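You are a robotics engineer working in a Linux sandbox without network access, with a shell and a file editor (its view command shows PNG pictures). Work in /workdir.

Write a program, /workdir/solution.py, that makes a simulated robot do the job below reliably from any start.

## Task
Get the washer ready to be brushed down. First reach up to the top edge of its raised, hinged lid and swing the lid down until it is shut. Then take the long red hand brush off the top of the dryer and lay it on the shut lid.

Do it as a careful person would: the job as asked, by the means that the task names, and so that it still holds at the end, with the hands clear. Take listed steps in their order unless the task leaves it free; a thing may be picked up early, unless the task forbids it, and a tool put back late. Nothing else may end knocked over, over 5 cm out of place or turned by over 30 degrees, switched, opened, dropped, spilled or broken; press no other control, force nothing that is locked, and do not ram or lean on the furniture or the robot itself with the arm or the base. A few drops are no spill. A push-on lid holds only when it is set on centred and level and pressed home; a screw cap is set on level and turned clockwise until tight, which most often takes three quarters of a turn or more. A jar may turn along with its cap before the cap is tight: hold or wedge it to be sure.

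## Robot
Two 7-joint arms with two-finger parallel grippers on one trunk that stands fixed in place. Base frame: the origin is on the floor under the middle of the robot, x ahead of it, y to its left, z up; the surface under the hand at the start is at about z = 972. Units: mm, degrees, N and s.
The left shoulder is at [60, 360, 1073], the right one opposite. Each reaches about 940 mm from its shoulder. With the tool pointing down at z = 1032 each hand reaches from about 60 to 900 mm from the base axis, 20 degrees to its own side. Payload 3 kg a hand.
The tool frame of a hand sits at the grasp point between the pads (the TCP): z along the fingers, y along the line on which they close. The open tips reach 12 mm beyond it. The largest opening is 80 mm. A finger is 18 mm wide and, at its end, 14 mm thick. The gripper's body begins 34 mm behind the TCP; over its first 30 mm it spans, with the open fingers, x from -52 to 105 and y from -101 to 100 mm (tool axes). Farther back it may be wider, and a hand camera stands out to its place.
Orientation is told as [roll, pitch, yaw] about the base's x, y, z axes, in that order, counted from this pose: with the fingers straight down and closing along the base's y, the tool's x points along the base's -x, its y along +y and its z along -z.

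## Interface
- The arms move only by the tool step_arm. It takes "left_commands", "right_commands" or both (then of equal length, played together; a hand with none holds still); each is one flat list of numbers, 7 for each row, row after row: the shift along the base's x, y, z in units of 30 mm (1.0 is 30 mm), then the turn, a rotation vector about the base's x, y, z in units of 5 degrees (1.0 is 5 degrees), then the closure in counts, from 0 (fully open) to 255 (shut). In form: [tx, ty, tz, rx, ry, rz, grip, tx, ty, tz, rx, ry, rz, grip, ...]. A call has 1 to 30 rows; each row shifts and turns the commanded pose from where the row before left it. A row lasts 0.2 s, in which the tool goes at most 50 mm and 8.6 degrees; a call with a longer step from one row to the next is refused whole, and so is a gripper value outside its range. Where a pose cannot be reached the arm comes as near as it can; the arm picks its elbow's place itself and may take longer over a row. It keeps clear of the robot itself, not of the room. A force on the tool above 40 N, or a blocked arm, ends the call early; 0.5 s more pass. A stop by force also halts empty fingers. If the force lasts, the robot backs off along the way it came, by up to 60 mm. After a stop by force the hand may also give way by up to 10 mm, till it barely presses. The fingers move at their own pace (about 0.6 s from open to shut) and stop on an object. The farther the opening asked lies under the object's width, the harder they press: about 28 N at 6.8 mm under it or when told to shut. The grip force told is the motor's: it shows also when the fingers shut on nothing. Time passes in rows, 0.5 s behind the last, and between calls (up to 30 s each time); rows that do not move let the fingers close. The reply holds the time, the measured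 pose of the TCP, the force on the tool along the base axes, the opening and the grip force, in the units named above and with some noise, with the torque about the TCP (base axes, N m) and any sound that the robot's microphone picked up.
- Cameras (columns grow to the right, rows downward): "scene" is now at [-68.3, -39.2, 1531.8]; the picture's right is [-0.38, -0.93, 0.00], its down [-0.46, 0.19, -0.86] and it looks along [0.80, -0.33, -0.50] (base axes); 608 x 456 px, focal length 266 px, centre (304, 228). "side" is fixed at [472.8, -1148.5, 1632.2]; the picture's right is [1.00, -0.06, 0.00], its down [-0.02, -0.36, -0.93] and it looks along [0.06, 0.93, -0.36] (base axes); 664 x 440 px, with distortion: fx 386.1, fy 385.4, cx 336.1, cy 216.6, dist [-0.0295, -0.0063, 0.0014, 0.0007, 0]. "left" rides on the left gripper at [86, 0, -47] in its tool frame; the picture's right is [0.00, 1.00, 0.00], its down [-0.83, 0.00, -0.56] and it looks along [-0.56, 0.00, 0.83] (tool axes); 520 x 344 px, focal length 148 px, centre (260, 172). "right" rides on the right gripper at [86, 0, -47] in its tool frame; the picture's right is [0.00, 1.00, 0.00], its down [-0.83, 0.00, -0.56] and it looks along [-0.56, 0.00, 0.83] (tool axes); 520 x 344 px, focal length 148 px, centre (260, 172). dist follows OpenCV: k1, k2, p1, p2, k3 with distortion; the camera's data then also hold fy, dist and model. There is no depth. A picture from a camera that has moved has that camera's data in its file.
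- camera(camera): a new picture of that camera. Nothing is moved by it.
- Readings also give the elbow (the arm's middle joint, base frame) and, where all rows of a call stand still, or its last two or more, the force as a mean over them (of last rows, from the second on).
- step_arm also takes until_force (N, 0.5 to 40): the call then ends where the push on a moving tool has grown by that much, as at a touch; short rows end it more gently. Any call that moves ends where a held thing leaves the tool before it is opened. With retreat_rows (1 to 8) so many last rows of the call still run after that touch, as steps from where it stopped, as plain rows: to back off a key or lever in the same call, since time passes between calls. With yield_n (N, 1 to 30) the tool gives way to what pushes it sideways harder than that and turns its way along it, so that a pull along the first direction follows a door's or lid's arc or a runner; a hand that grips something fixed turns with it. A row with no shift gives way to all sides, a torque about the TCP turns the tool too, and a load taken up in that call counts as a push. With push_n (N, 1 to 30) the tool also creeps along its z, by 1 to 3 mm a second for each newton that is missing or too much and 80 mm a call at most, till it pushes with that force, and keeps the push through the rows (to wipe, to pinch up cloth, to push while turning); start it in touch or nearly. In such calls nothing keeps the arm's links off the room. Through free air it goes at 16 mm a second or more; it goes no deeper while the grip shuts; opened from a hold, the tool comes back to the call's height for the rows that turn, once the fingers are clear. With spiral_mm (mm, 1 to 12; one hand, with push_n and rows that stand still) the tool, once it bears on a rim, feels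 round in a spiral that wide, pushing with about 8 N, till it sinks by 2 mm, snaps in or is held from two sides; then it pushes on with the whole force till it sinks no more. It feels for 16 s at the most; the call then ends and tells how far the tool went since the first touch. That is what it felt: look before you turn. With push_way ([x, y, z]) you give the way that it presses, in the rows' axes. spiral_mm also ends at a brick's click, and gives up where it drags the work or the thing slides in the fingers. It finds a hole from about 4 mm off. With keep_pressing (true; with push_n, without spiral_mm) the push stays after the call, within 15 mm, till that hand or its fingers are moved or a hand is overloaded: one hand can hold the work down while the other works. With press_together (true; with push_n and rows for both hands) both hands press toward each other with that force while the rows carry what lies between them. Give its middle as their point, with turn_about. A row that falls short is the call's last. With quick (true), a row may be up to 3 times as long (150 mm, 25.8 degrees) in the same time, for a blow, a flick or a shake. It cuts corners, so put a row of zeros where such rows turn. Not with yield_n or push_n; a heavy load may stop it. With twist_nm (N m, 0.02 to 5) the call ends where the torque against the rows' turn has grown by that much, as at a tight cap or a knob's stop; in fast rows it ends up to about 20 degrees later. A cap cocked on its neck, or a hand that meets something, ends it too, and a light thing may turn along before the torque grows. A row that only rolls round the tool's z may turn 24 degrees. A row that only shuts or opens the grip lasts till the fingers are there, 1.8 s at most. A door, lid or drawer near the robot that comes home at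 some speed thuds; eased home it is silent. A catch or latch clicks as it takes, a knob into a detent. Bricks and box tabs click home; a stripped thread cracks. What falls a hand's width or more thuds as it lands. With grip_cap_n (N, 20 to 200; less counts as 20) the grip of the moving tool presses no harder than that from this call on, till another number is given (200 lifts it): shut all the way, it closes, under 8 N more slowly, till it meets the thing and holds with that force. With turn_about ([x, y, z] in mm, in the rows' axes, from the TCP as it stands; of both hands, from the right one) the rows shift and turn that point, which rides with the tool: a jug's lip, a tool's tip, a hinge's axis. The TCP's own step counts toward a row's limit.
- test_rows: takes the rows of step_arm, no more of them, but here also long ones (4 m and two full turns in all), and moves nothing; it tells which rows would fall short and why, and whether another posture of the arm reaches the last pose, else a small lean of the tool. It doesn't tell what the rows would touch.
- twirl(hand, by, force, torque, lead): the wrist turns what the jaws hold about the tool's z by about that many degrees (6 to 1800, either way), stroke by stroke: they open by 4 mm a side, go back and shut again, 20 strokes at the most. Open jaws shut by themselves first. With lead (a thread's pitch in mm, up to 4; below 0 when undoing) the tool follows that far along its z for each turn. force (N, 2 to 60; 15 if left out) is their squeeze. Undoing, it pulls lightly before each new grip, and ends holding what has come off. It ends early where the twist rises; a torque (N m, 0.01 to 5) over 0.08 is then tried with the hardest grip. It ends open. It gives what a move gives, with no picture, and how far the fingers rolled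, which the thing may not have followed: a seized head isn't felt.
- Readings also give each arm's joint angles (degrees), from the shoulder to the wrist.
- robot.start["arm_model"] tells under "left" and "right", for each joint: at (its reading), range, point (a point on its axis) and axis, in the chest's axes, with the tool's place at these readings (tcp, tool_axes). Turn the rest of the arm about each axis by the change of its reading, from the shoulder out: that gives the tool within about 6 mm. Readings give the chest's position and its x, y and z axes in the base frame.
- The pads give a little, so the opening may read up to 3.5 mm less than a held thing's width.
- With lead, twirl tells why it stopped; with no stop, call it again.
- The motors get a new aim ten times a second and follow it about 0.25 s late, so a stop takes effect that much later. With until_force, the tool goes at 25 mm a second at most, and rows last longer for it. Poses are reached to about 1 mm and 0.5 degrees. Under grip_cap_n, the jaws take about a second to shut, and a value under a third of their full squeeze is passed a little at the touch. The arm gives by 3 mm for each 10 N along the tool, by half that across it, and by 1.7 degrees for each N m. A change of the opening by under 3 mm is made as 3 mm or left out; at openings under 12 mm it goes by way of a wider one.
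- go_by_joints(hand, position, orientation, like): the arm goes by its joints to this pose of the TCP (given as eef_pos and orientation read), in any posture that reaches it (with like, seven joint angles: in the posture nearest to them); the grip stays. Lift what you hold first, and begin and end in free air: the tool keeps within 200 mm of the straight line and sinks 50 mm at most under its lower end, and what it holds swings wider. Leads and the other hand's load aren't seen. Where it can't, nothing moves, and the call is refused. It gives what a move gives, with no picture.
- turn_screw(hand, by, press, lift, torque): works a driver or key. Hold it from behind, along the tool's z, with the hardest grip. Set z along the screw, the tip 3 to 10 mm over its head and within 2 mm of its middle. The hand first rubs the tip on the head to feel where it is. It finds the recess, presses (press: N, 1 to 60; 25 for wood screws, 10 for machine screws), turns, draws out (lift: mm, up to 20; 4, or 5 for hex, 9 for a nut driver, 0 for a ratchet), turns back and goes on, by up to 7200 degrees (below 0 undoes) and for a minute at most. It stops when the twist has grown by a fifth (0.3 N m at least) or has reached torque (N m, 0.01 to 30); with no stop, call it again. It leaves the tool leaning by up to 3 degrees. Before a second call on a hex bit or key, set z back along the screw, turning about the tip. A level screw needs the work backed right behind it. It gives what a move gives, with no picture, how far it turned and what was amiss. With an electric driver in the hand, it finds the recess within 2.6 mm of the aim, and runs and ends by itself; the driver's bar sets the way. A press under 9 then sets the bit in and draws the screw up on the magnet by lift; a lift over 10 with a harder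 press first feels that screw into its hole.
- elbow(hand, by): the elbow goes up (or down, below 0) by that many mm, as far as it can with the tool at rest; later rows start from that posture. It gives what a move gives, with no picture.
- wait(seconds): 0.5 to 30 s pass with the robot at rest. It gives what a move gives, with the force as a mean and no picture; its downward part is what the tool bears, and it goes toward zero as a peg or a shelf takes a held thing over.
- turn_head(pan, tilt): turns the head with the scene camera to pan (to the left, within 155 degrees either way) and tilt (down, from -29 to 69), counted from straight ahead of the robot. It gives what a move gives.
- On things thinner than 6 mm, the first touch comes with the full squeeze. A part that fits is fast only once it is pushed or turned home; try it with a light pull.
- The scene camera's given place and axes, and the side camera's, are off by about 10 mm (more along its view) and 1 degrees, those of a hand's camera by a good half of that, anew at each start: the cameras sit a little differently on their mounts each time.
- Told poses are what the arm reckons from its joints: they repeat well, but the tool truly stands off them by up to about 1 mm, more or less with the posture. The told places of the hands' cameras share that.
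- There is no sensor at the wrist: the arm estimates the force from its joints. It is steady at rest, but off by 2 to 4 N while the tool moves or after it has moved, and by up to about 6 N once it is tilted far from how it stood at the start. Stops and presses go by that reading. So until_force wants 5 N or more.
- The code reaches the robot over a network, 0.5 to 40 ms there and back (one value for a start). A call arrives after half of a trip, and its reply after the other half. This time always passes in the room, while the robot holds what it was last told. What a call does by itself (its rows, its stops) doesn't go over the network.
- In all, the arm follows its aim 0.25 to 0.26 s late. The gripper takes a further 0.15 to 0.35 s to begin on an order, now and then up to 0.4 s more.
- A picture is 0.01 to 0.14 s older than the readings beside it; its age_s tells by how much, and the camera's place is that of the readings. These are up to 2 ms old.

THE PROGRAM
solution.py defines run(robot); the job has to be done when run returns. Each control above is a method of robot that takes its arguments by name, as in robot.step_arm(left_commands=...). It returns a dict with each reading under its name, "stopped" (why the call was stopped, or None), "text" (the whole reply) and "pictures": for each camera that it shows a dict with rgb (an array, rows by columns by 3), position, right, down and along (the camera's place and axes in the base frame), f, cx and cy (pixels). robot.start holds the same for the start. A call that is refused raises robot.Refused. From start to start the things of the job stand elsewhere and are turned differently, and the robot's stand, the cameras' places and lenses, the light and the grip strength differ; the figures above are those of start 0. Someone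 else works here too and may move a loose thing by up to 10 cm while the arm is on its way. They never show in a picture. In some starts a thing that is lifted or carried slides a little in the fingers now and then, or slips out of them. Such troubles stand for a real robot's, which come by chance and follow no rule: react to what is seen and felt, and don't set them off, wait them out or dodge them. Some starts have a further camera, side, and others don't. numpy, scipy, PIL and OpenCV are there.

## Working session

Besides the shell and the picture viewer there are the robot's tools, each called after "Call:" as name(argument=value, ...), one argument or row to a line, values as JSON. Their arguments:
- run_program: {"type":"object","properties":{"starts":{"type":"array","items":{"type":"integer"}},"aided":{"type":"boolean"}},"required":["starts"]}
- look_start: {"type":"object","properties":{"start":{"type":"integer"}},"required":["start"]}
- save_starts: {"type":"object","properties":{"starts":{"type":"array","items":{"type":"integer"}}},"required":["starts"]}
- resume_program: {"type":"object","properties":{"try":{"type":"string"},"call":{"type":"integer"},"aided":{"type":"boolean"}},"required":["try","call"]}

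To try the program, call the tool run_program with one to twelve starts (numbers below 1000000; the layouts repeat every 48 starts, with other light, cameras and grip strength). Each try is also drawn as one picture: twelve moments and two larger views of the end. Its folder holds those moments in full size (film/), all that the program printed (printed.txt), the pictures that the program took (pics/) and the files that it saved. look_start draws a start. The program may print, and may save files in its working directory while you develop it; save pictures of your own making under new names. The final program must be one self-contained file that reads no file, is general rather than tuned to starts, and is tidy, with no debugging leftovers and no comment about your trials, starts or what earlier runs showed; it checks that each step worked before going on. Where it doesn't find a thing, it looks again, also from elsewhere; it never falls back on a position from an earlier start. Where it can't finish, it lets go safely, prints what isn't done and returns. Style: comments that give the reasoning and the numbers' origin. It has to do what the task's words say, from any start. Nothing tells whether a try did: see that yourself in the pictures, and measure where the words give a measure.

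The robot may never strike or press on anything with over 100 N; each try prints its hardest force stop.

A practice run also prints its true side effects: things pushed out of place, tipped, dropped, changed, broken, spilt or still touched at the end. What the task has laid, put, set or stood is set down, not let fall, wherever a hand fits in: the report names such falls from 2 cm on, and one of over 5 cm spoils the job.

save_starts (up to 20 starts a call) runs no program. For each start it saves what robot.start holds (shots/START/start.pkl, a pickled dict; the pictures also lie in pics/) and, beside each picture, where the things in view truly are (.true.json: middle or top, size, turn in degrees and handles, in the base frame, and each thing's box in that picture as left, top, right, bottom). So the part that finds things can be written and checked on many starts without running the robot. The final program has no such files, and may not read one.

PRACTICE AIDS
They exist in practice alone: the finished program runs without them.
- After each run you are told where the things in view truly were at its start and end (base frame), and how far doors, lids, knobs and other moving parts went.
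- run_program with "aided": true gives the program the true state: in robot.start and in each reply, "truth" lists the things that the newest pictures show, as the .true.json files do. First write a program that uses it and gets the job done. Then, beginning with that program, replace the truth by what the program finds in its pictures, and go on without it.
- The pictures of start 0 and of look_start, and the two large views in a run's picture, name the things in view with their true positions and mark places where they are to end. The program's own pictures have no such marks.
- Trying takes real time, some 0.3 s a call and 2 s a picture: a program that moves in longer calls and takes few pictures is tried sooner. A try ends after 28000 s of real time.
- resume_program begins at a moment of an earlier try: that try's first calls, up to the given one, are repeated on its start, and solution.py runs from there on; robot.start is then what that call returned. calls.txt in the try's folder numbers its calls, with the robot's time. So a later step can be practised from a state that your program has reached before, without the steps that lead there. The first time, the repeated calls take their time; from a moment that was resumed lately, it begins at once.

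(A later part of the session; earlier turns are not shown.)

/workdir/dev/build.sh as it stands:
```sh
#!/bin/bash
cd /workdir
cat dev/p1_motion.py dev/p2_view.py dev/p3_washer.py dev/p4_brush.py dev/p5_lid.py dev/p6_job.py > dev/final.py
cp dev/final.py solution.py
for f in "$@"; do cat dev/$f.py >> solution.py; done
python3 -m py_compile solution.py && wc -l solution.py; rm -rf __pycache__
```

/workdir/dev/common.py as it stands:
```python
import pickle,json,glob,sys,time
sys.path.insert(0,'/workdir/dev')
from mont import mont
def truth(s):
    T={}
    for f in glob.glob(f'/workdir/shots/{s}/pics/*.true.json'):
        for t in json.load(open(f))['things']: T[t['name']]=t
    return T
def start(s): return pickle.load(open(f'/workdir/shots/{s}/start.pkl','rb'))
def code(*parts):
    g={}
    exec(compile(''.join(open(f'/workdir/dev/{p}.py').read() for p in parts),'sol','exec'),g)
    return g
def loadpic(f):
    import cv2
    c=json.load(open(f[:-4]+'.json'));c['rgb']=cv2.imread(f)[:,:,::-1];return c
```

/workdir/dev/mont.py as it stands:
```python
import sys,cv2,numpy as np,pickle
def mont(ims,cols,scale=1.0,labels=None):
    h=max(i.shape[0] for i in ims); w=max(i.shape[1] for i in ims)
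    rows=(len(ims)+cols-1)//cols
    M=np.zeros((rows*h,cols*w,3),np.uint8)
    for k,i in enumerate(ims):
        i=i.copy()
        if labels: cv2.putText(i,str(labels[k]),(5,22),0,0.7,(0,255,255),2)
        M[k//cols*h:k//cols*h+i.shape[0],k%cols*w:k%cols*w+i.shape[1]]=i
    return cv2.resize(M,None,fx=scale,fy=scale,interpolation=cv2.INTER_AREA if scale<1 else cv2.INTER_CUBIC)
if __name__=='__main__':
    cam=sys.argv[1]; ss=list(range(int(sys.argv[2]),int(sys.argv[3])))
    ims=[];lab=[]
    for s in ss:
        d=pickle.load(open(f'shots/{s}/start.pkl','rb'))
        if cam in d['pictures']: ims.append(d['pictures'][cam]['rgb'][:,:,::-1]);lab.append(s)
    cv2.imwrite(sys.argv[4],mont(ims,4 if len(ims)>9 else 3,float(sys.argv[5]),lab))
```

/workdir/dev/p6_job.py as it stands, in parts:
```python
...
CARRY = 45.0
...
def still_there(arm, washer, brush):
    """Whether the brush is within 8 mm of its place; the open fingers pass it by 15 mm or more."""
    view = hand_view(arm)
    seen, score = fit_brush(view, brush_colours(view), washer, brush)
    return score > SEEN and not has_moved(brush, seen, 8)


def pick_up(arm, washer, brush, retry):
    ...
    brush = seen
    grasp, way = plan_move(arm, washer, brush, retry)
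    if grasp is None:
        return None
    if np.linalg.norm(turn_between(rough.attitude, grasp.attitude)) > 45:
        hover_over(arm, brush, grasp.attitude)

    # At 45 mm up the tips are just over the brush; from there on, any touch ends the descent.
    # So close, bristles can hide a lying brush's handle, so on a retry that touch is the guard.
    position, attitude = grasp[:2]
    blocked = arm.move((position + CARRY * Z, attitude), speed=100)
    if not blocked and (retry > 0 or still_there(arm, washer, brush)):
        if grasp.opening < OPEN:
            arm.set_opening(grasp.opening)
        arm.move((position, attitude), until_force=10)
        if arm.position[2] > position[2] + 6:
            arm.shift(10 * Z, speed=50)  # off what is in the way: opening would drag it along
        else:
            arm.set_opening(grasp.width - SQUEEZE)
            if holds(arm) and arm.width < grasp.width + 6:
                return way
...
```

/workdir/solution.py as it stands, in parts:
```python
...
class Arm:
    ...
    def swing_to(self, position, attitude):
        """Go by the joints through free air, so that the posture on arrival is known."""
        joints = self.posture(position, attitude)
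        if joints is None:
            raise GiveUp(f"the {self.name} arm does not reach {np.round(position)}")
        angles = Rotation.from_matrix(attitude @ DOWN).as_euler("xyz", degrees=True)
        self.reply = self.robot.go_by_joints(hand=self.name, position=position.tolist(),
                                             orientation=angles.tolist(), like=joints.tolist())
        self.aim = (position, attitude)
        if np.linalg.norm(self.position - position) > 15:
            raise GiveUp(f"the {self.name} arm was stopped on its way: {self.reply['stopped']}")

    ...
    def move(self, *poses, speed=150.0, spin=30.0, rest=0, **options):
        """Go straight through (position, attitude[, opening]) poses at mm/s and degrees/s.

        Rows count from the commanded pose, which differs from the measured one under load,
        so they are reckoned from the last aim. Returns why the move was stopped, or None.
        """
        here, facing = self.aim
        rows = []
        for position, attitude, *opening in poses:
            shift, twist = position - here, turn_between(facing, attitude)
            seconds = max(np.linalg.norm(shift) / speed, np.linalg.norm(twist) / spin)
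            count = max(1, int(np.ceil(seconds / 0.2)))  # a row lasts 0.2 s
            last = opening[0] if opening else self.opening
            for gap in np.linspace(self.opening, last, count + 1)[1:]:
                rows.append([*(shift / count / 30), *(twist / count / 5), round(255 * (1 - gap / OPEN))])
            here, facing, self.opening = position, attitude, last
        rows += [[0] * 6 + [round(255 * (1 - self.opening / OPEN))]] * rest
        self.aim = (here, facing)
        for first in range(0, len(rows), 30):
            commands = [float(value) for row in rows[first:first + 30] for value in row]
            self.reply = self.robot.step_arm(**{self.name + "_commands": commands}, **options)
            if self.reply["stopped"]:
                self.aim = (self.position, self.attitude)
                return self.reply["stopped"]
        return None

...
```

Call:
run_program(
  starts=[32,33,34,35,36,37],
)

```text
start 32: the program ran to its end; ended at 80 s after 40 calls; force stops 0; side effects: none; picture: runs/036_start32/film.png
truly, at the start (base frame, mm): washer lid middle [796.0, -51.0, 1189.0], turned to 92.0 degrees (shut 0.0, open 104.0); hand brush middle [582.0, -658.0, 1011.0], turned -65.0 degrees; washer load size dial middle [858.0, 195.0, 1058.0], turned to 60.0 degrees (shut 0.0, open 120.0)
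truly, at the end (base frame, mm): washer lid middle [583.0, -51.0, 985.0], turned to -0.0 degrees (shut 0.0, open 104.0); hand brush middle [588.0, -43.0, 1031.0], turned -80.0 degrees; laundry soap bar middle [723.0, -750.0, 987.0], turned -90.0 degrees
truly, parts that move: washer lid turns from 0 (shut) to 104 (open) degrees: 92 at the start, -0 to 92 on the way, -0 at the end; washer load size dial turns from 0 (shut) to 120 (open) degrees: 60 at the start, 60 to 60 on the way, 60 at the end; dryer wrinkle care dial turns from 0 (shut) to 60 (open) degrees: 0 at the start, 0 to 0 on the way, 0 at the end; dryer timer dial turns from 0 (shut) to 180 (open) degrees: -0 at the start, -0 to -0 on the way, -0 at the end; dryer heat dial turns from 0 (shut) to 120 (open) degrees: 0 at the start, 0 to 0 on the way, 0 at the end; dryer start button slides from 0 (shut) to 5 (open) mm: -0 at the start, -0 to -0 on the way, -0 at the end; washer start button slides from 0 (shut) to 5 (open) mm: -0 at the start, -0 to -0 on the way, -0 at the end; washer cycle dial turns from 0 (shut) to 250 (open) degrees: 0 at the start, 0 to 0 on the way, 0 at the end
Done: the lid is shut and the brush lies on it.

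start 33: the program ran to its end; ended at 87 s after 41 calls; force stops 0; side effects: none; picture: runs/036_start33/film.png
truly, at the start (base frame, mm): washer lid middle [796.0, 49.0, 1189.0], turned to 92.0 degrees (shut 0.0, open 104.0); hand brush middle [733.0, -606.0, 1011.0], turned 132.0 degrees; washer load size dial middle [858.0, 295.0, 1058.0], turned to 60.0 degrees (shut 0.0, open 120.0); laundry soap bar middle [550.0, -586.0, 987.0], turned -90.0 degrees; dryer heat dial middle [904.0, -456.0, 1058.0], turned to 0.0 degrees (shut 0.0, open 120.0)
truly, at the end (base frame, mm): washer lid middle [583.0, 49.0, 985.0], turned to -0.0 degrees (shut 0.0, open 104.0); hand brush middle [586.0, 54.0, 1031.0], turned 102.0 degrees; laundry soap bar middle [550.0, -586.0, 987.0], turned -90.0 degrees
truly, parts that move: washer lid turns from 0 (shut) to 104 (open) degrees: 92 at the start, -0 to 92 on the way, -0 at the end; washer load size dial turns from 0 (shut) to 120 (open) degrees: 60 at the start, 60 to 60 on the way, 60 at the end; dryer heat dial turns from 0 (shut) to 120 (open) degrees: 0 at the start, 0 to 0 on the way, 0 at the end; dryer wrinkle care dial turns from 0 (shut) to 60 (open) degrees: 0 at the start, 0 to 0 on the way, 0 at the end; dryer timer dial turns from 0 (shut) to 180 (open) degrees: -0 at the start, -0 to -0 on the way, -0 at the end; dryer start button slides from 0 (shut) to 5 (open) mm: -0 at the start, -0 to -0 on the way, -0 at the end; washer start button slides from 0 (shut) to 5 (open) mm: -0 at the start, -0 to -0 on the way, -0 at the end; washer cycle dial turns from 0 (shut) to 250 (open) degrees: 0 at the start, 0 to 0 on the way, 0 at the end
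Done: the lid is shut and the brush lies on it.

start 34: the program ran to its end; ended at 105 s after 53 calls; force stops 0; side effects: none; picture: runs/036_start34/film.png
truly, at the start (base frame, mm): washer lid middle [896.0, 349.0, 1189.0], turned to 92.0 degrees (shut 0.0, open 104.0); hand brush middle [577.0, -325.0, 1011.0], turned 132.0 degrees; laundry soap bar middle [650.0, -501.0, 987.0], turned -90.0 degrees
truly, at the end (base frame, mm): washer lid middle [683.0, 349.0, 985.0], turned to -0.0 degrees (shut 0.0, open 104.0); hand brush middle [688.0, 352.0, 1031.0], turned 103.0 degrees; laundry soap bar middle [650.0, -501.0, 987.0], turned -90.0 degrees
truly, parts that move: washer lid turns from 0 (shut) to 104 (open) degrees: 92 at the start, -0 to 92 on the way, -0 at the end; washer load size dial turns from 0 (shut) to 120 (open) degrees: 60 at the start, 60 to 60 on the way, 60 at the end; washer start button slides from 0 (shut) to 5 (open) mm: -0 at the start, -0 to -0 on the way, -0 at the end; dryer timer dial turns from 0 (shut) to 180 (open) degrees: -0 at the start, -0 to -0 on the way, -0 at the end; dryer wrinkle care dial turns from 0 (shut) to 60 (open) degrees: 0 at the start, 0 to 0 on the way, 0 at the end; dryer door turns from 0 (shut) to 115 (open) degrees: 0 at the start, 0 to 0 on the way, 0 at the end; washer temperature dial turns from 0 (shut) to 120 (open) degrees: 0 at the start, 0 to 0 on the way, 0 at the end; washer cycle dial turns from 0 (shut) to 250 (open) degrees: 0 at the start, 0 to 0 on the way, 0 at the end
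Done: the lid is shut and the brush lies on it.

start 35: the program ran to its end; ended at 87 s after 41 calls; force stops 0; side effects: none; picture: runs/036_start35/film.png
truly, at the start (base frame, mm): washer lid middle [896.0, 249.0, 1189.0], turned to 92.0 degrees (shut 0.0, open 104.0); hand brush middle [700.0, -279.0, 1011.0], turned 161.0 degrees; laundry soap bar middle [650.0, -603.0, 987.0], turned -90.0 degrees
truly, at the end (base frame, mm): washer lid middle [683.0, 249.0, 985.0], turned to -0.0 degrees (shut 0.0, open 104.0); hand brush middle [630.0, 203.0, 1031.0], turned -109.0 degrees; laundry soap bar middle [650.0, -603.0, 987.0], turned -90.0 degrees
truly, parts that move: washer lid turns from 0 (shut) to 104 (open) degrees: 92 at the start, -0 to 92 on the way, -0 at the end; dryer heat dial turns from 0 (shut) to 120 (open) degrees: 0 at the start, 0 to 0 on the way, 0 at the end; dryer wrinkle care dial turns from 0 (shut) to 60 (open) degrees: 0 at the start, 0 to 0 on the way, 0 at the end; dryer timer dial turns from 0 (shut) to 180 (open) degrees: -0 at the start, -0 to -0 on the way, -0 at the end; washer start button slides from 0 (shut) to 5 (open) mm: -0 at the start, -0 to -0 on the way, -0 at the end
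Done: the lid is shut and the brush lies on it.

start 36: the program ran to its end; ended at 156 s after 104 calls; force stops 0; side effects: none; picture: runs/036_start36/film.png
truly, at the start (base frame, mm): washer lid middle [796.0, -1.0, 1189.0], turned to 92.0 degrees (shut 0.0, open 104.0); hand brush middle [756.0, -509.0, 1011.0], turned -33.0 degrees; washer start button middle [862.0, -240.0, 1056.0], slid to -0.0 (shut 0.0, open 5.0); dryer heat dial middle [904.0, -506.0, 1058.0], turned to 0.0 degrees (shut 0.0, open 120.0)
truly, at the end (base frame, mm): washer lid middle [583.0, -1.0, 985.0], turned to -0.0 degrees (shut 0.0, open 104.0); hand brush middle [589.0, 5.0, 1022.0], turned -84.0 degrees; laundry soap bar middle [637.0, -700.0, 987.0], turned -90.0 degrees
truly, parts that move: washer lid turns from 0 (shut) to 104 (open) degrees: 92 at the start, -0 to 92 on the way, -0 at the end; washer start button slides from 0 (shut) to 5 (open) mm: -0 at the start, -0 to -0 on the way, -0 at the end; dryer heat dial turns from 0 (shut) to 120 (open) degrees: 0 at the start, 0 to 0 on the way, 0 at the end; washer cycle dial turns from 0 (shut) to 250 (open) degrees: 0 at the start, 0 to 0 on the way, 0 at the end; dryer wrinkle care dial turns from 0 (shut) to 60 (open) degrees: 0 at the start, 0 to 0 on the way, 0 at the end; dryer timer dial turns from 0 (shut) to 180 (open) degrees: -0 at the start, -0 to -0 on the way, -0 at the end; dryer start button slides from 0 (shut) to 5 (open) mm: -0 at the start, -0 to -0 on the way, -0 at the end; washer temperature dial turns from 0 (shut) to 120 (open) degrees: 0 at the start, 0 to 0 on the way, 0 at the end
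Done: the lid is shut and the brush lies on it.

start 37: the program ran to its end; ended at 83 s after 41 calls; force stops 0; side effects: none; picture: runs/036_start37/film.png
truly, at the start (base frame, mm): washer lid middle [796.0, 149.0, 1189.0], turned to 92.0 degrees (shut 0.0, open 104.0); hand brush middle [762.0, -356.0, 1011.0], turned 51.0 degrees; laundry soap bar middle [550.0, -451.0, 987.0], turned -90.0 degrees; dryer heat dial middle [904.0, -356.0, 1058.0], turned to 0.0 degrees (shut 0.0, open 120.0); dryer wrinkle care dial middle [904.0, -456.0, 1058.0], turned to 0.0 degrees (shut 0.0, open 60.0); washer cycle dial middle [858.0, 155.0, 1058.0], turned to 0.0 degrees (shut 0.0, open 250.0)
truly, at the end (base frame, mm): washer lid middle [583.0, 149.0, 985.0], turned to -0.0 degrees (shut 0.0, open 104.0); hand brush middle [587.0, 153.0, 1031.0], turned 81.0 degrees; laundry soap bar middle [550.0, -451.0, 987.0], turned -90.0 degrees
truly, parts that move: washer lid turns from 0 (shut) to 104 (open) degrees: 92 at the start, -0 to 92 on the way, -0 at the end; dryer heat dial turns from 0 (shut) to 120 (open) degrees: 0 at the start, 0 to 0 on the way, 0 at the end; dryer wrinkle care dial turns from 0 (shut) to 60 (open) degrees: 0 at the start, 0 to 0 on the way, 0 at the end; washer cycle dial turns from 0 (shut) to 250 (open) degrees: 0 at the start, 0 to 0 on the way, 0 at the end; dryer timer dial turns from 0 (shut) to 180 (open) degrees: -0 at the start, -0 to -0 on the way, -0 at the end; washer start button slides from 0 (shut) to 5 (open) mm: -0 at the start, -0 to -0 on the way, -0 at the end; dryer start button slides from 0 (shut) to 5 (open) mm: -0 at the start, -0 to -0 on the way, -0 at the end; washer temperature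 dial turns from 0 (shut) to 120 (open) degrees: 0 at the start, 0 to 0 on the way, 0 at the end
Done: the lid is shut and the brush lies on it.
```

```bash
cd /workdir; md5sum solution.py; ls runs/036_start36; awk '{printf "%s:%s:%s ", $1,$2,$4}' runs/036_start36/calls.txt | sed 's/step_arm/s/g;s/go_by_joints/J/g;s/camera/CAM/g' | cut -d' ' -f28-; cd dev; python3 - <<'EOF'
from common import *
import cv2,glob
fs=sorted(glob.glob('/workdir/runs/036_start36/pics/*_right.png'))[1:]
cv2.imwrite('/workdir/dev/m1.png',mont([cv2.imread(f) for f in fs],5,0.62,[f[-13:-10] for f in fs]))
EOF
```

```text
d73d85ca3ca52e24f8eaeb4337c47416  solution.py
calls.txt
film
film.png
pics
printed.txt
solution.py
28:56.8:CAM 29:59.1:s 30:59.1:CAM 31:61.5:s 32:63.2:s 33:64.3:s 34:68.3:s 35:69.4:s 36:70.7:s 37:72.8:s 38:72.8:CAM 39:74.5:J 40:74.5:CAM 41:76.7:s 42:76.7:CAM 43:78.1:s 44:80.4:s 45:82.5:s 46:84.0:s 47:85.1:s 48:86.4:s 49:88.5:s 50:88.5:CAM 51:89.9:J 52:89.9:CAM 53:92.1:s 54:92.1:CAM 55:93.1:s 56:95.2:s 57:95.2:CAM 58:96.5:J 59:96.6:CAM 60:98.8:s 61:98.8:CAM 62:99.8:s 63:101.9:s 64:101.9:CAM 65:103.3:J 66:103.3:CAM 67:105.5:s 68:106.8:s 69:109.2:s 70:111.0:s 71:112.1:s 72:112.5:s 73:113.6:s 74:114.9:s 75:117.0:s 76:117.0:CAM 77:118.5:J 78:118.5:CAM 79:120.8:s 80:120.8:CAM 81:121.8:s 82:123.9:s 83:123.9:CAM 84:125.3:J 85:125.3:CAM 86:127.5:s 87:127.6:CAM 88:128.6:s 89:130.7:s 90:130.7:CAM 91:132.1:J 92:132.1:CAM 93:134.4:s 94:135.7:s 95:138.0:s 96:139.9:s 97:141.0:s 98:145.9:s 99:147.9:s 100:149.2:s 101:151.5:s 102:151.5:CAM 103:152.8:J 104:155.6:J 
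```

View /workdir/dev/m1.png

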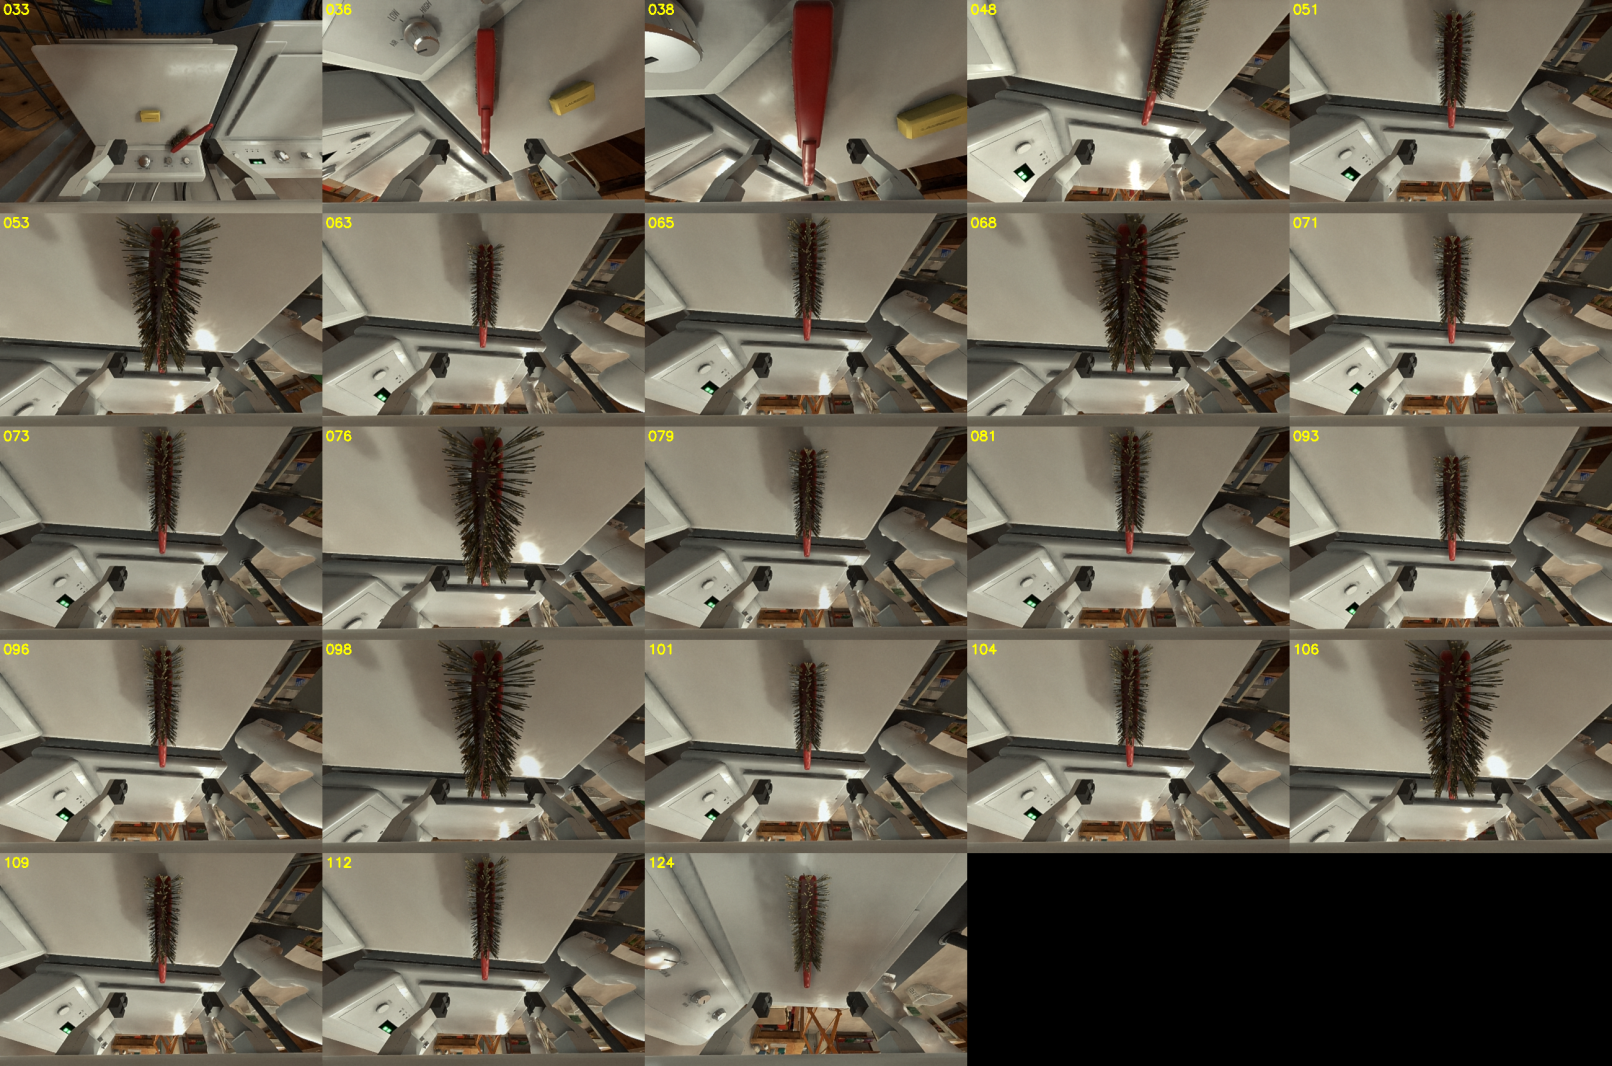

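```bash
cd /workdir/dev; python3 - <<'EOF'
s=open('p6_job.py').read()
a="""    # So close, bristles can hide a lying brush's handle, so on a retry that touch is the guard.
    position, attitude = grasp[:2]
    blocked = arm.move((position + CARRY * Z, attitude), speed=100)
    if not blocked and (retry > 0 or still_there(arm, washer, brush)):
"""
b="""    # That touch is the only guard on a retry, and for a brush on its back, whose bristles hide
    # its handle from so close.
    position, attitude = grasp[:2]
    blocked = arm.move((position + CARRY * Z, attitude), speed=100)
    if not blocked and (retry > 0 or brush.roll == 180 or still_there(arm, washer, brush)):
"""
assert s.count(a)==1
open('p6_job.py','w').write(s.replace(a,b))
EOF
cd ..; dev/build.sh; md5sum solution.py
```

```text
1055 solution.py
f85637310d7fc0c4ff3e09f755bf66b8  solution.py
```

Call:
run_program(
  starts=[36,53,84],
)

```text
start 36: the program ran to its end; ended at 83 s after 41 calls; force stops 0; side effects: none; picture: runs/037_start36/film.png
truly, at the start (base frame, mm): washer lid middle [796.0, -1.0, 1189.0], turned to 92.0 degrees (shut 0.0, open 104.0); hand brush middle [756.0, -509.0, 1011.0], turned -33.0 degrees; washer start button middle [862.0, -240.0, 1056.0], slid to -0.0 (shut 0.0, open 5.0); dryer heat dial middle [904.0, -506.0, 1058.0], turned to 0.0 degrees (shut 0.0, open 120.0)
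truly, at the end (base frame, mm): washer lid middle [583.0, -1.0, 985.0], turned to -0.0 degrees (shut 0.0, open 104.0); hand brush middle [590.0, 0.0, 1031.0], turned -78.0 degrees; laundry soap bar middle [637.0, -700.0, 987.0], turned -90.0 degrees
truly, parts that move: washer lid turns from 0 (shut) to 104 (open) degrees: 92 at the start, -0 to 92 on the way, -0 at the end; washer start button slides from 0 (shut) to 5 (open) mm: -0 at the start, -0 to -0 on the way, -0 at the end; dryer heat dial turns from 0 (shut) to 120 (open) degrees: 0 at the start, 0 to 0 on the way, 0 at the end; washer cycle dial turns from 0 (shut) to 250 (open) degrees: 0 at the start, 0 to 0 on the way, 0 at the end; dryer wrinkle care dial turns from 0 (shut) to 60 (open) degrees: 0 at the start, 0 to 0 on the way, 0 at the end; dryer timer dial turns from 0 (shut) to 180 (open) degrees: -0 at the start, -0 to -0 on the way, -0 at the end; dryer start button slides from 0 (shut) to 5 (open) mm: -0 at the start, -0 to -0 on the way, -0 at the end; washer temperature dial turns from 0 (shut) to 120 (open) degrees: 0 at the start, 0 to 0 on the way, 0 at the end
Done: the lid is shut and the brush lies on it.

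start 53: the program ran to its end; ended at 84 s after 41 calls; force stops 0; side effects: none; picture: runs/037_start53/film.png
truly, at the start (base frame, mm): washer lid middle [796.0, -1.0, 1189.0], turned to 92.0 degrees (shut 0.0, open 104.0); hand brush middle [670.0, -689.0, 1011.0], turned 48.0 degrees; washer load size dial middle [858.0, 245.0, 1058.0], turned to 60.0 degrees (shut 0.0, open 120.0); washer temperature dial middle [858.0, 140.0, 1058.0], turned to 0.0 degrees (shut 0.0, open 120.0); dryer heat dial middle [904.0, -506.0, 1058.0], turned to 0.0 degrees (shut 0.0, open 120.0)
truly, at the end (base frame, mm): washer lid middle [583.0, -1.0, 985.0], turned to -0.0 degrees (shut 0.0, open 104.0); hand brush middle [586.0, 0.0, 1031.0], turned 92.0 degrees; laundry soap bar middle [514.0, -700.0, 987.0], turned -90.0 degrees
truly, parts that move: washer lid turns from 0 (shut) to 104 (open) degrees: 92 at the start, -0 to 92 on the way, -0 at the end; washer load size dial turns from 0 (shut) to 120 (open) degrees: 60 at the start, 60 to 60 on the way, 60 at the end; washer temperature dial turns from 0 (shut) to 120 (open) degrees: 0 at the start, 0 to 0 on the way, 0 at the end; dryer heat dial turns from 0 (shut) to 120 (open) degrees: 0 at the start, 0 to 0 on the way, 0 at the end; dryer timer dial turns from 0 (shut) to 180 (open) degrees: -0 at the start, -0 to -0 on the way, -0 at the end; dryer wrinkle care dial turns from 0 (shut) to 60 (open) degrees: 0 at the start, 0 to 0 on the way, 0 at the end; dryer start button slides from 0 (shut) to 5 (open) mm: -0 at the start, -0 to -0 on the way, -0 at the end; washer cycle dial turns from 0 (shut) to 250 (open) degrees: 0 at the start, 0 to 0 on the way, 0 at the end
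Done: the lid is shut and the brush lies on it.

start 84: the program ran to its end; ended at 85 s after 41 calls; force stops 0; side effects: none; picture: runs/037_start84/film.png
truly, at the start (base frame, mm): washer lid middle [796.0, -1.0, 1189.0], turned to 92.0 degrees (shut 0.0, open 104.0); hand brush middle [756.0, -509.0, 1011.0], turned -33.0 degrees
truly, at the end (base frame, mm): washer lid middle [583.0, -1.0, 985.0], turned to -0.0 degrees (shut 0.0, open 104.0); hand brush middle [588.0, 7.0, 1031.0], turned -78.0 degrees; laundry soap bar middle [637.0, -700.0, 987.0], turned -90.0 degrees
truly, parts that move: washer lid turns from 0 (shut) to 104 (open) degrees: 92 at the start, -0 to 92 on the way, -0 at the end; dryer heat dial turns from 0 (shut) to 120 (open) degrees: 0 at the start, 0 to 0 on the way, 0 at the end; dryer wrinkle care dial turns from 0 (shut) to 60 (open) degrees: 0 at the start, 0 to 0 on the way, 0 at the end; dryer timer dial turns from 0 (shut) to 180 (open) degrees: -0 at the start, -0 to -0 on the way, -0 at the end; washer start button slides from 0 (shut) to 5 (open) mm: -0 at the start, -0 to -0 on the way, -0 at the end; dryer start button slides from 0 (shut) to 5 (open) mm: -0 at the start, -0 to -0 on the way, -0 at the end; washer cycle dial turns from 0 (shut) to 250 (open) degrees: 0 at the start, 0 to 0 on the way, 0 at the end; washer temperature dial turns from 0 (shut) to 120 (open) degrees: 0 at the start, 0 to 0 on the way, 0 at the end
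Done: the lid is shut and the brush lies on it.
```

```bash
cd /workdir; dev/build.sh dbg z
```

```text
1121 solution.py
```

Call:
run_program(
  starts=[24,36],
  aided=true,
)

```text
start 24: the program ran to its end; ended at 320 s after 185 calls; force stops 0; side effects: none; picture: runs/038_start24/film.png
truly, at the start (base frame, mm): washer lid middle [796.0, 49.0, 1189.0], turned to 92.0 degrees (shut 0.0, open 104.0); hand brush middle [438.0, -439.0, 1011.0], turned -119.0 degrees; washer start button middle [862.0, -190.0, 1056.0], slid to -0.0 (shut 0.0, open 5.0); dryer heat dial middle [904.0, -456.0, 1058.0], turned to 0.0 degrees (shut 0.0, open 120.0); laundry soap bar middle [519.0, -650.0, 987.0], turned -90.0 degrees
truly, at the end (base frame, mm): washer lid middle [583.0, 49.0, 985.0], turned to -0.0 degrees (shut 0.0, open 104.0); hand brush middle [588.0, 54.0, 1022.0], turned -96.0 degrees; washer cycle dial middle [858.0, 55.0, 1058.0], turned to -0.0 degrees (shut 0.0, open 250.0); washer temperature dial middle [858.0, 190.0, 1058.0], turned to 0.0 degrees (shut 0.0, open 120.0); washer start button middle [862.0, -190.0, 1056.0], slid to -0.0 (shut 0.0, open 5.0); washer load size dial middle [858.0, 295.0, 1058.0], turned to 60.0 degrees (shut 0.0, open 120.0)
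truly, parts that move: washer lid turns from 0 (shut) to 104 (open) degrees: 92 at the start, -0 to 92 on the way, -0 at the end; washer start button slides from 0 (shut) to 5 (open) mm: -0 at the start, -0 to -0 on the way, -0 at the end; dryer heat dial turns from 0 (shut) to 120 (open) degrees: 0 at the start, 0 to 0 on the way, 0 at the end; dryer timer dial turns from 0 (shut) to 180 (open) degrees: -0 at the start, -0 to -0 on the way, -0 at the end; dryer wrinkle care dial turns from 0 (shut) to 60 (open) degrees: 0 at the start, 0 to 0 on the way, 0 at the end; dryer door turns from 0 (shut) to 115 (open) degrees: 0 at the start, 0 to 0 on the way, 0 at the end; washer cycle dial turns from 0 (shut) to 250 (open) degrees: -0 at the start, -0 to -0 on the way, -0 at the end; washer temperature dial turns from 0 (shut) to 120 (open) degrees: 0 at the start, 0 to 0 on the way, 0 at the end

start 36: the program ran to its end; ended at 301 s after 184 calls; force stops 0; side effects: none; picture: runs/038_start36/film.png
truly, at the start (base frame, mm): washer lid middle [796.0, -1.0, 1189.0], turned to 92.0 degrees (shut 0.0, open 104.0); hand brush middle [756.0, -509.0, 1011.0], turned -33.0 degrees; washer start button middle [862.0, -240.0, 1056.0], slid to -0.0 (shut 0.0, open 5.0); dryer heat dial middle [904.0, -506.0, 1058.0], turned to 0.0 degrees (shut 0.0, open 120.0)
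truly, at the end (base frame, mm): washer lid middle [583.0, -1.0, 985.0], turned to -0.0 degrees (shut 0.0, open 104.0); hand brush middle [578.0, 5.0, 1010.0], turned 97.0 degrees; washer cycle dial middle [858.0, 5.0, 1058.0], turned to 0.0 degrees (shut 0.0, open 250.0); washer temperature dial middle [858.0, 140.0, 1058.0], turned to 0.0 degrees (shut 0.0, open 120.0); washer start button middle [862.0, -240.0, 1056.0], slid to -0.0 (shut 0.0, open 5.0); washer load size dial middle [858.0, 245.0, 1058.0], turned to 60.0 degrees (shut 0.0, open 120.0)
truly, parts that move: washer lid turns from 0 (shut) to 104 (open) degrees: 92 at the start, -0 to 92 on the way, -0 at the end; washer start button slides from 0 (shut) to 5 (open) mm: -0 at the start, -0 to -0 on the way, -0 at the end; dryer heat dial turns from 0 (shut) to 120 (open) degrees: 0 at the start, 0 to 0 on the way, 0 at the end; washer cycle dial turns from 0 (shut) to 250 (open) degrees: 0 at the start, 0 to 0 on the way, 0 at the end; dryer wrinkle care dial turns from 0 (shut) to 60 (open) degrees: 0 at the start, 0 to 0 on the way, 0 at the end; dryer timer dial turns from 0 (shut) to 180 (open) degrees: -0 at the start, -0 to -0 on the way, -0 at the end; dryer start button slides from 0 (shut) to 5 (open) mm: -0 at the start, -0 to -0 on the way, -0 at the end; washer temperature dial turns from 0 (shut) to 120 (open) degrees: 0 at the start, 0 to 0 on the way, 0 at the end
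```

```bash
cd /workdir; python3 dev/rep.py 038 | cut -c1-330; dev/build.sh; md5sum solution.py
```

```text
start24 ang(92.00, 0.33) swing:T err2 <42.8 click> press_lid:T 
  pre [([-359, -488, 37], -119.0, 0), ([-281, -700, 13], -90.0, 0)] S434,-439,-119:.89 S437,-441,-119:.92 F437,-440,-119:.92 
  dropped [([-309, -600, 28], -157.0, 177), ([-280, -701, 13], -90.0, 0)] S488,-552,-157r180:.73 S485,-552,-158r180:.83 carry:T S589,55,-98r180:.74 
  laid [([-200, 7, 48], -97.0, 177)] 
  pre [([-200, 7, 48], -97.0, 177), ([-280, -701, 13], -90.0, 0)] S585,54,-98r180:.72 S589,54,-98r180:.76 
  dropped [([-204, -691, 50], -19.0, 168), ([-280, -701, 13], -90.0, 0)] S597,-640,-19r180:.78 S599,-641,-19r180:.80 carry:T S590,42,-79r180:.64 
  laid [([-202, 4, 48], -79.0, 177)] 
  pre [([-202, 4, 48], -79.0, 177), ([-280, -701, 13], -90.0, 0)] S583,40,-78r180:.69 S588,54,-79r180:.68 
  dropped [([-281, -744, 56], -35.0, 165), ([-280, -701, 13], -90.0, 0)] S477,-686,-29r-90:.53 S528,-728,-27r180:.78 S517,-688,-36r180:.58 S459,-673,-29r-90:.53 S529,-729,-27r180:.78 S484,-666,-36r180:.47 S473,-686,-30r-90:.50 S531,-730,-27r180:.78 S524,-694,-35r180:.73 S489,-669,-35r180:.50 S529,-730,-26r180:.78 S523,-694,-36r1
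  laid [([-203, 7, 48], -79.0, 177)] 
  pre [([-203, 7, 48], -79.0, 177), ([-280, -701, 13], -90.0, 0)] S581,50,-79r180:.72 S589,52,-80r180:.72 
  dropped [([-301, -792, 28], -156.0, 177), ([-280, -701, 13], -90.0, 0)] S499,-744,-157r180:.82 S497,-745,-156r180:.81 carry:T S588,52,-96r180:.74 
  laid [([-202, 3, 48], -96.0, 177)]
start36 ang(91.40, 0.50) swing:T err5 <44.6 click> press_lid:T 
  pre [([-36, -514, 38], -33.0, 0), ([-155, -704, 14], -90.0, 0)] S765,-516,-34:.74 S754,-509,-33:.91 F755,-509,-33:.87 
  dropped [([-107, -684, 34], 37.0, 86), ([-172, -709, 14], -84.0, 0)] S693,-701,48r-90:.78 S688,-686,37r-90:.89 F688,-687,37r-90:.89 carry:T S586,11,85r-90:.87 
  laid [([-213, 7, 37], 86.0, 90)] 
  pre [([-213, 7, 37], 86.0, 90), ([-172, -709, 14], -84.0, 0)] S585,6,85r-90:.80 S586,11,86r-90:.88 F586,10,85r-90:.85 !!126.4 the held thing left the tool; the 
  dropped [([-216, 7, 37], 90.0, 90), ([-172, -709, 14], -84.0, 0)] S- S581,6,89r-90:.80 S578,11,89r-90:.88 F581,15,89r-90:.84 !!153.3 the held thing left the tool; the carry:F S571,14,93r-90:.88 S572,11,93r-90:.88 F572,12,93r-90:.84 carry:T S583,8,97r-90:.88 
  laid [([-212, 0, 37], 97.0, 90), ([-172, -709, 14], -84.0, 0)] 
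  pre [([-212, 0, 37], 97.0, 90), ([-172, -709, 14], -84.0, 0)] S586,0,97r-90:.81 S586,7,97r-90:.88 F586,6,97r-90:.84 
  dropped [([-236, -749, 17], 167.0, 90), ([-172, -709, 14], -84.0, 0)] S556,-737,166r-90:.81 S559,-740,167r-90:.88 F557,-740,167r-90:.89 carry:T S587,4,92r-90:.83 
  laid [([-208, 0, 37], 92.0, 90)] 
  pre [([-208, 0, 37], 92.0, 90), ([-172, -709, 14], -84.0, 0)] S590,-0,92r-90:.81 S590,5,92r-90:.88 F591,5,92r-90:.84 
  dropped [([-200, -709, 48], 153.0, 97), ([-172, -709, 14], -84.0, 0)] S594,-698,153r-90:.85 S593,-699,153r-90:.86 F594,-699,152r-90:.84 carry:T S586,8,97r-90:.86 
  laid [([-213, 1, 37], 97.0, 90)]
1055 solution.py
f85637310d7fc0c4ff3e09f755bf66b8  solution.py
```

```bash
cd /workdir; cmp solution.py dev/final.py && md5sum solution.py; grep -c "_LOG\|truth\|open(" solution.py
```

```text
f85637310d7fc0c4ff3e09f755bf66b8  solution.py
0
```

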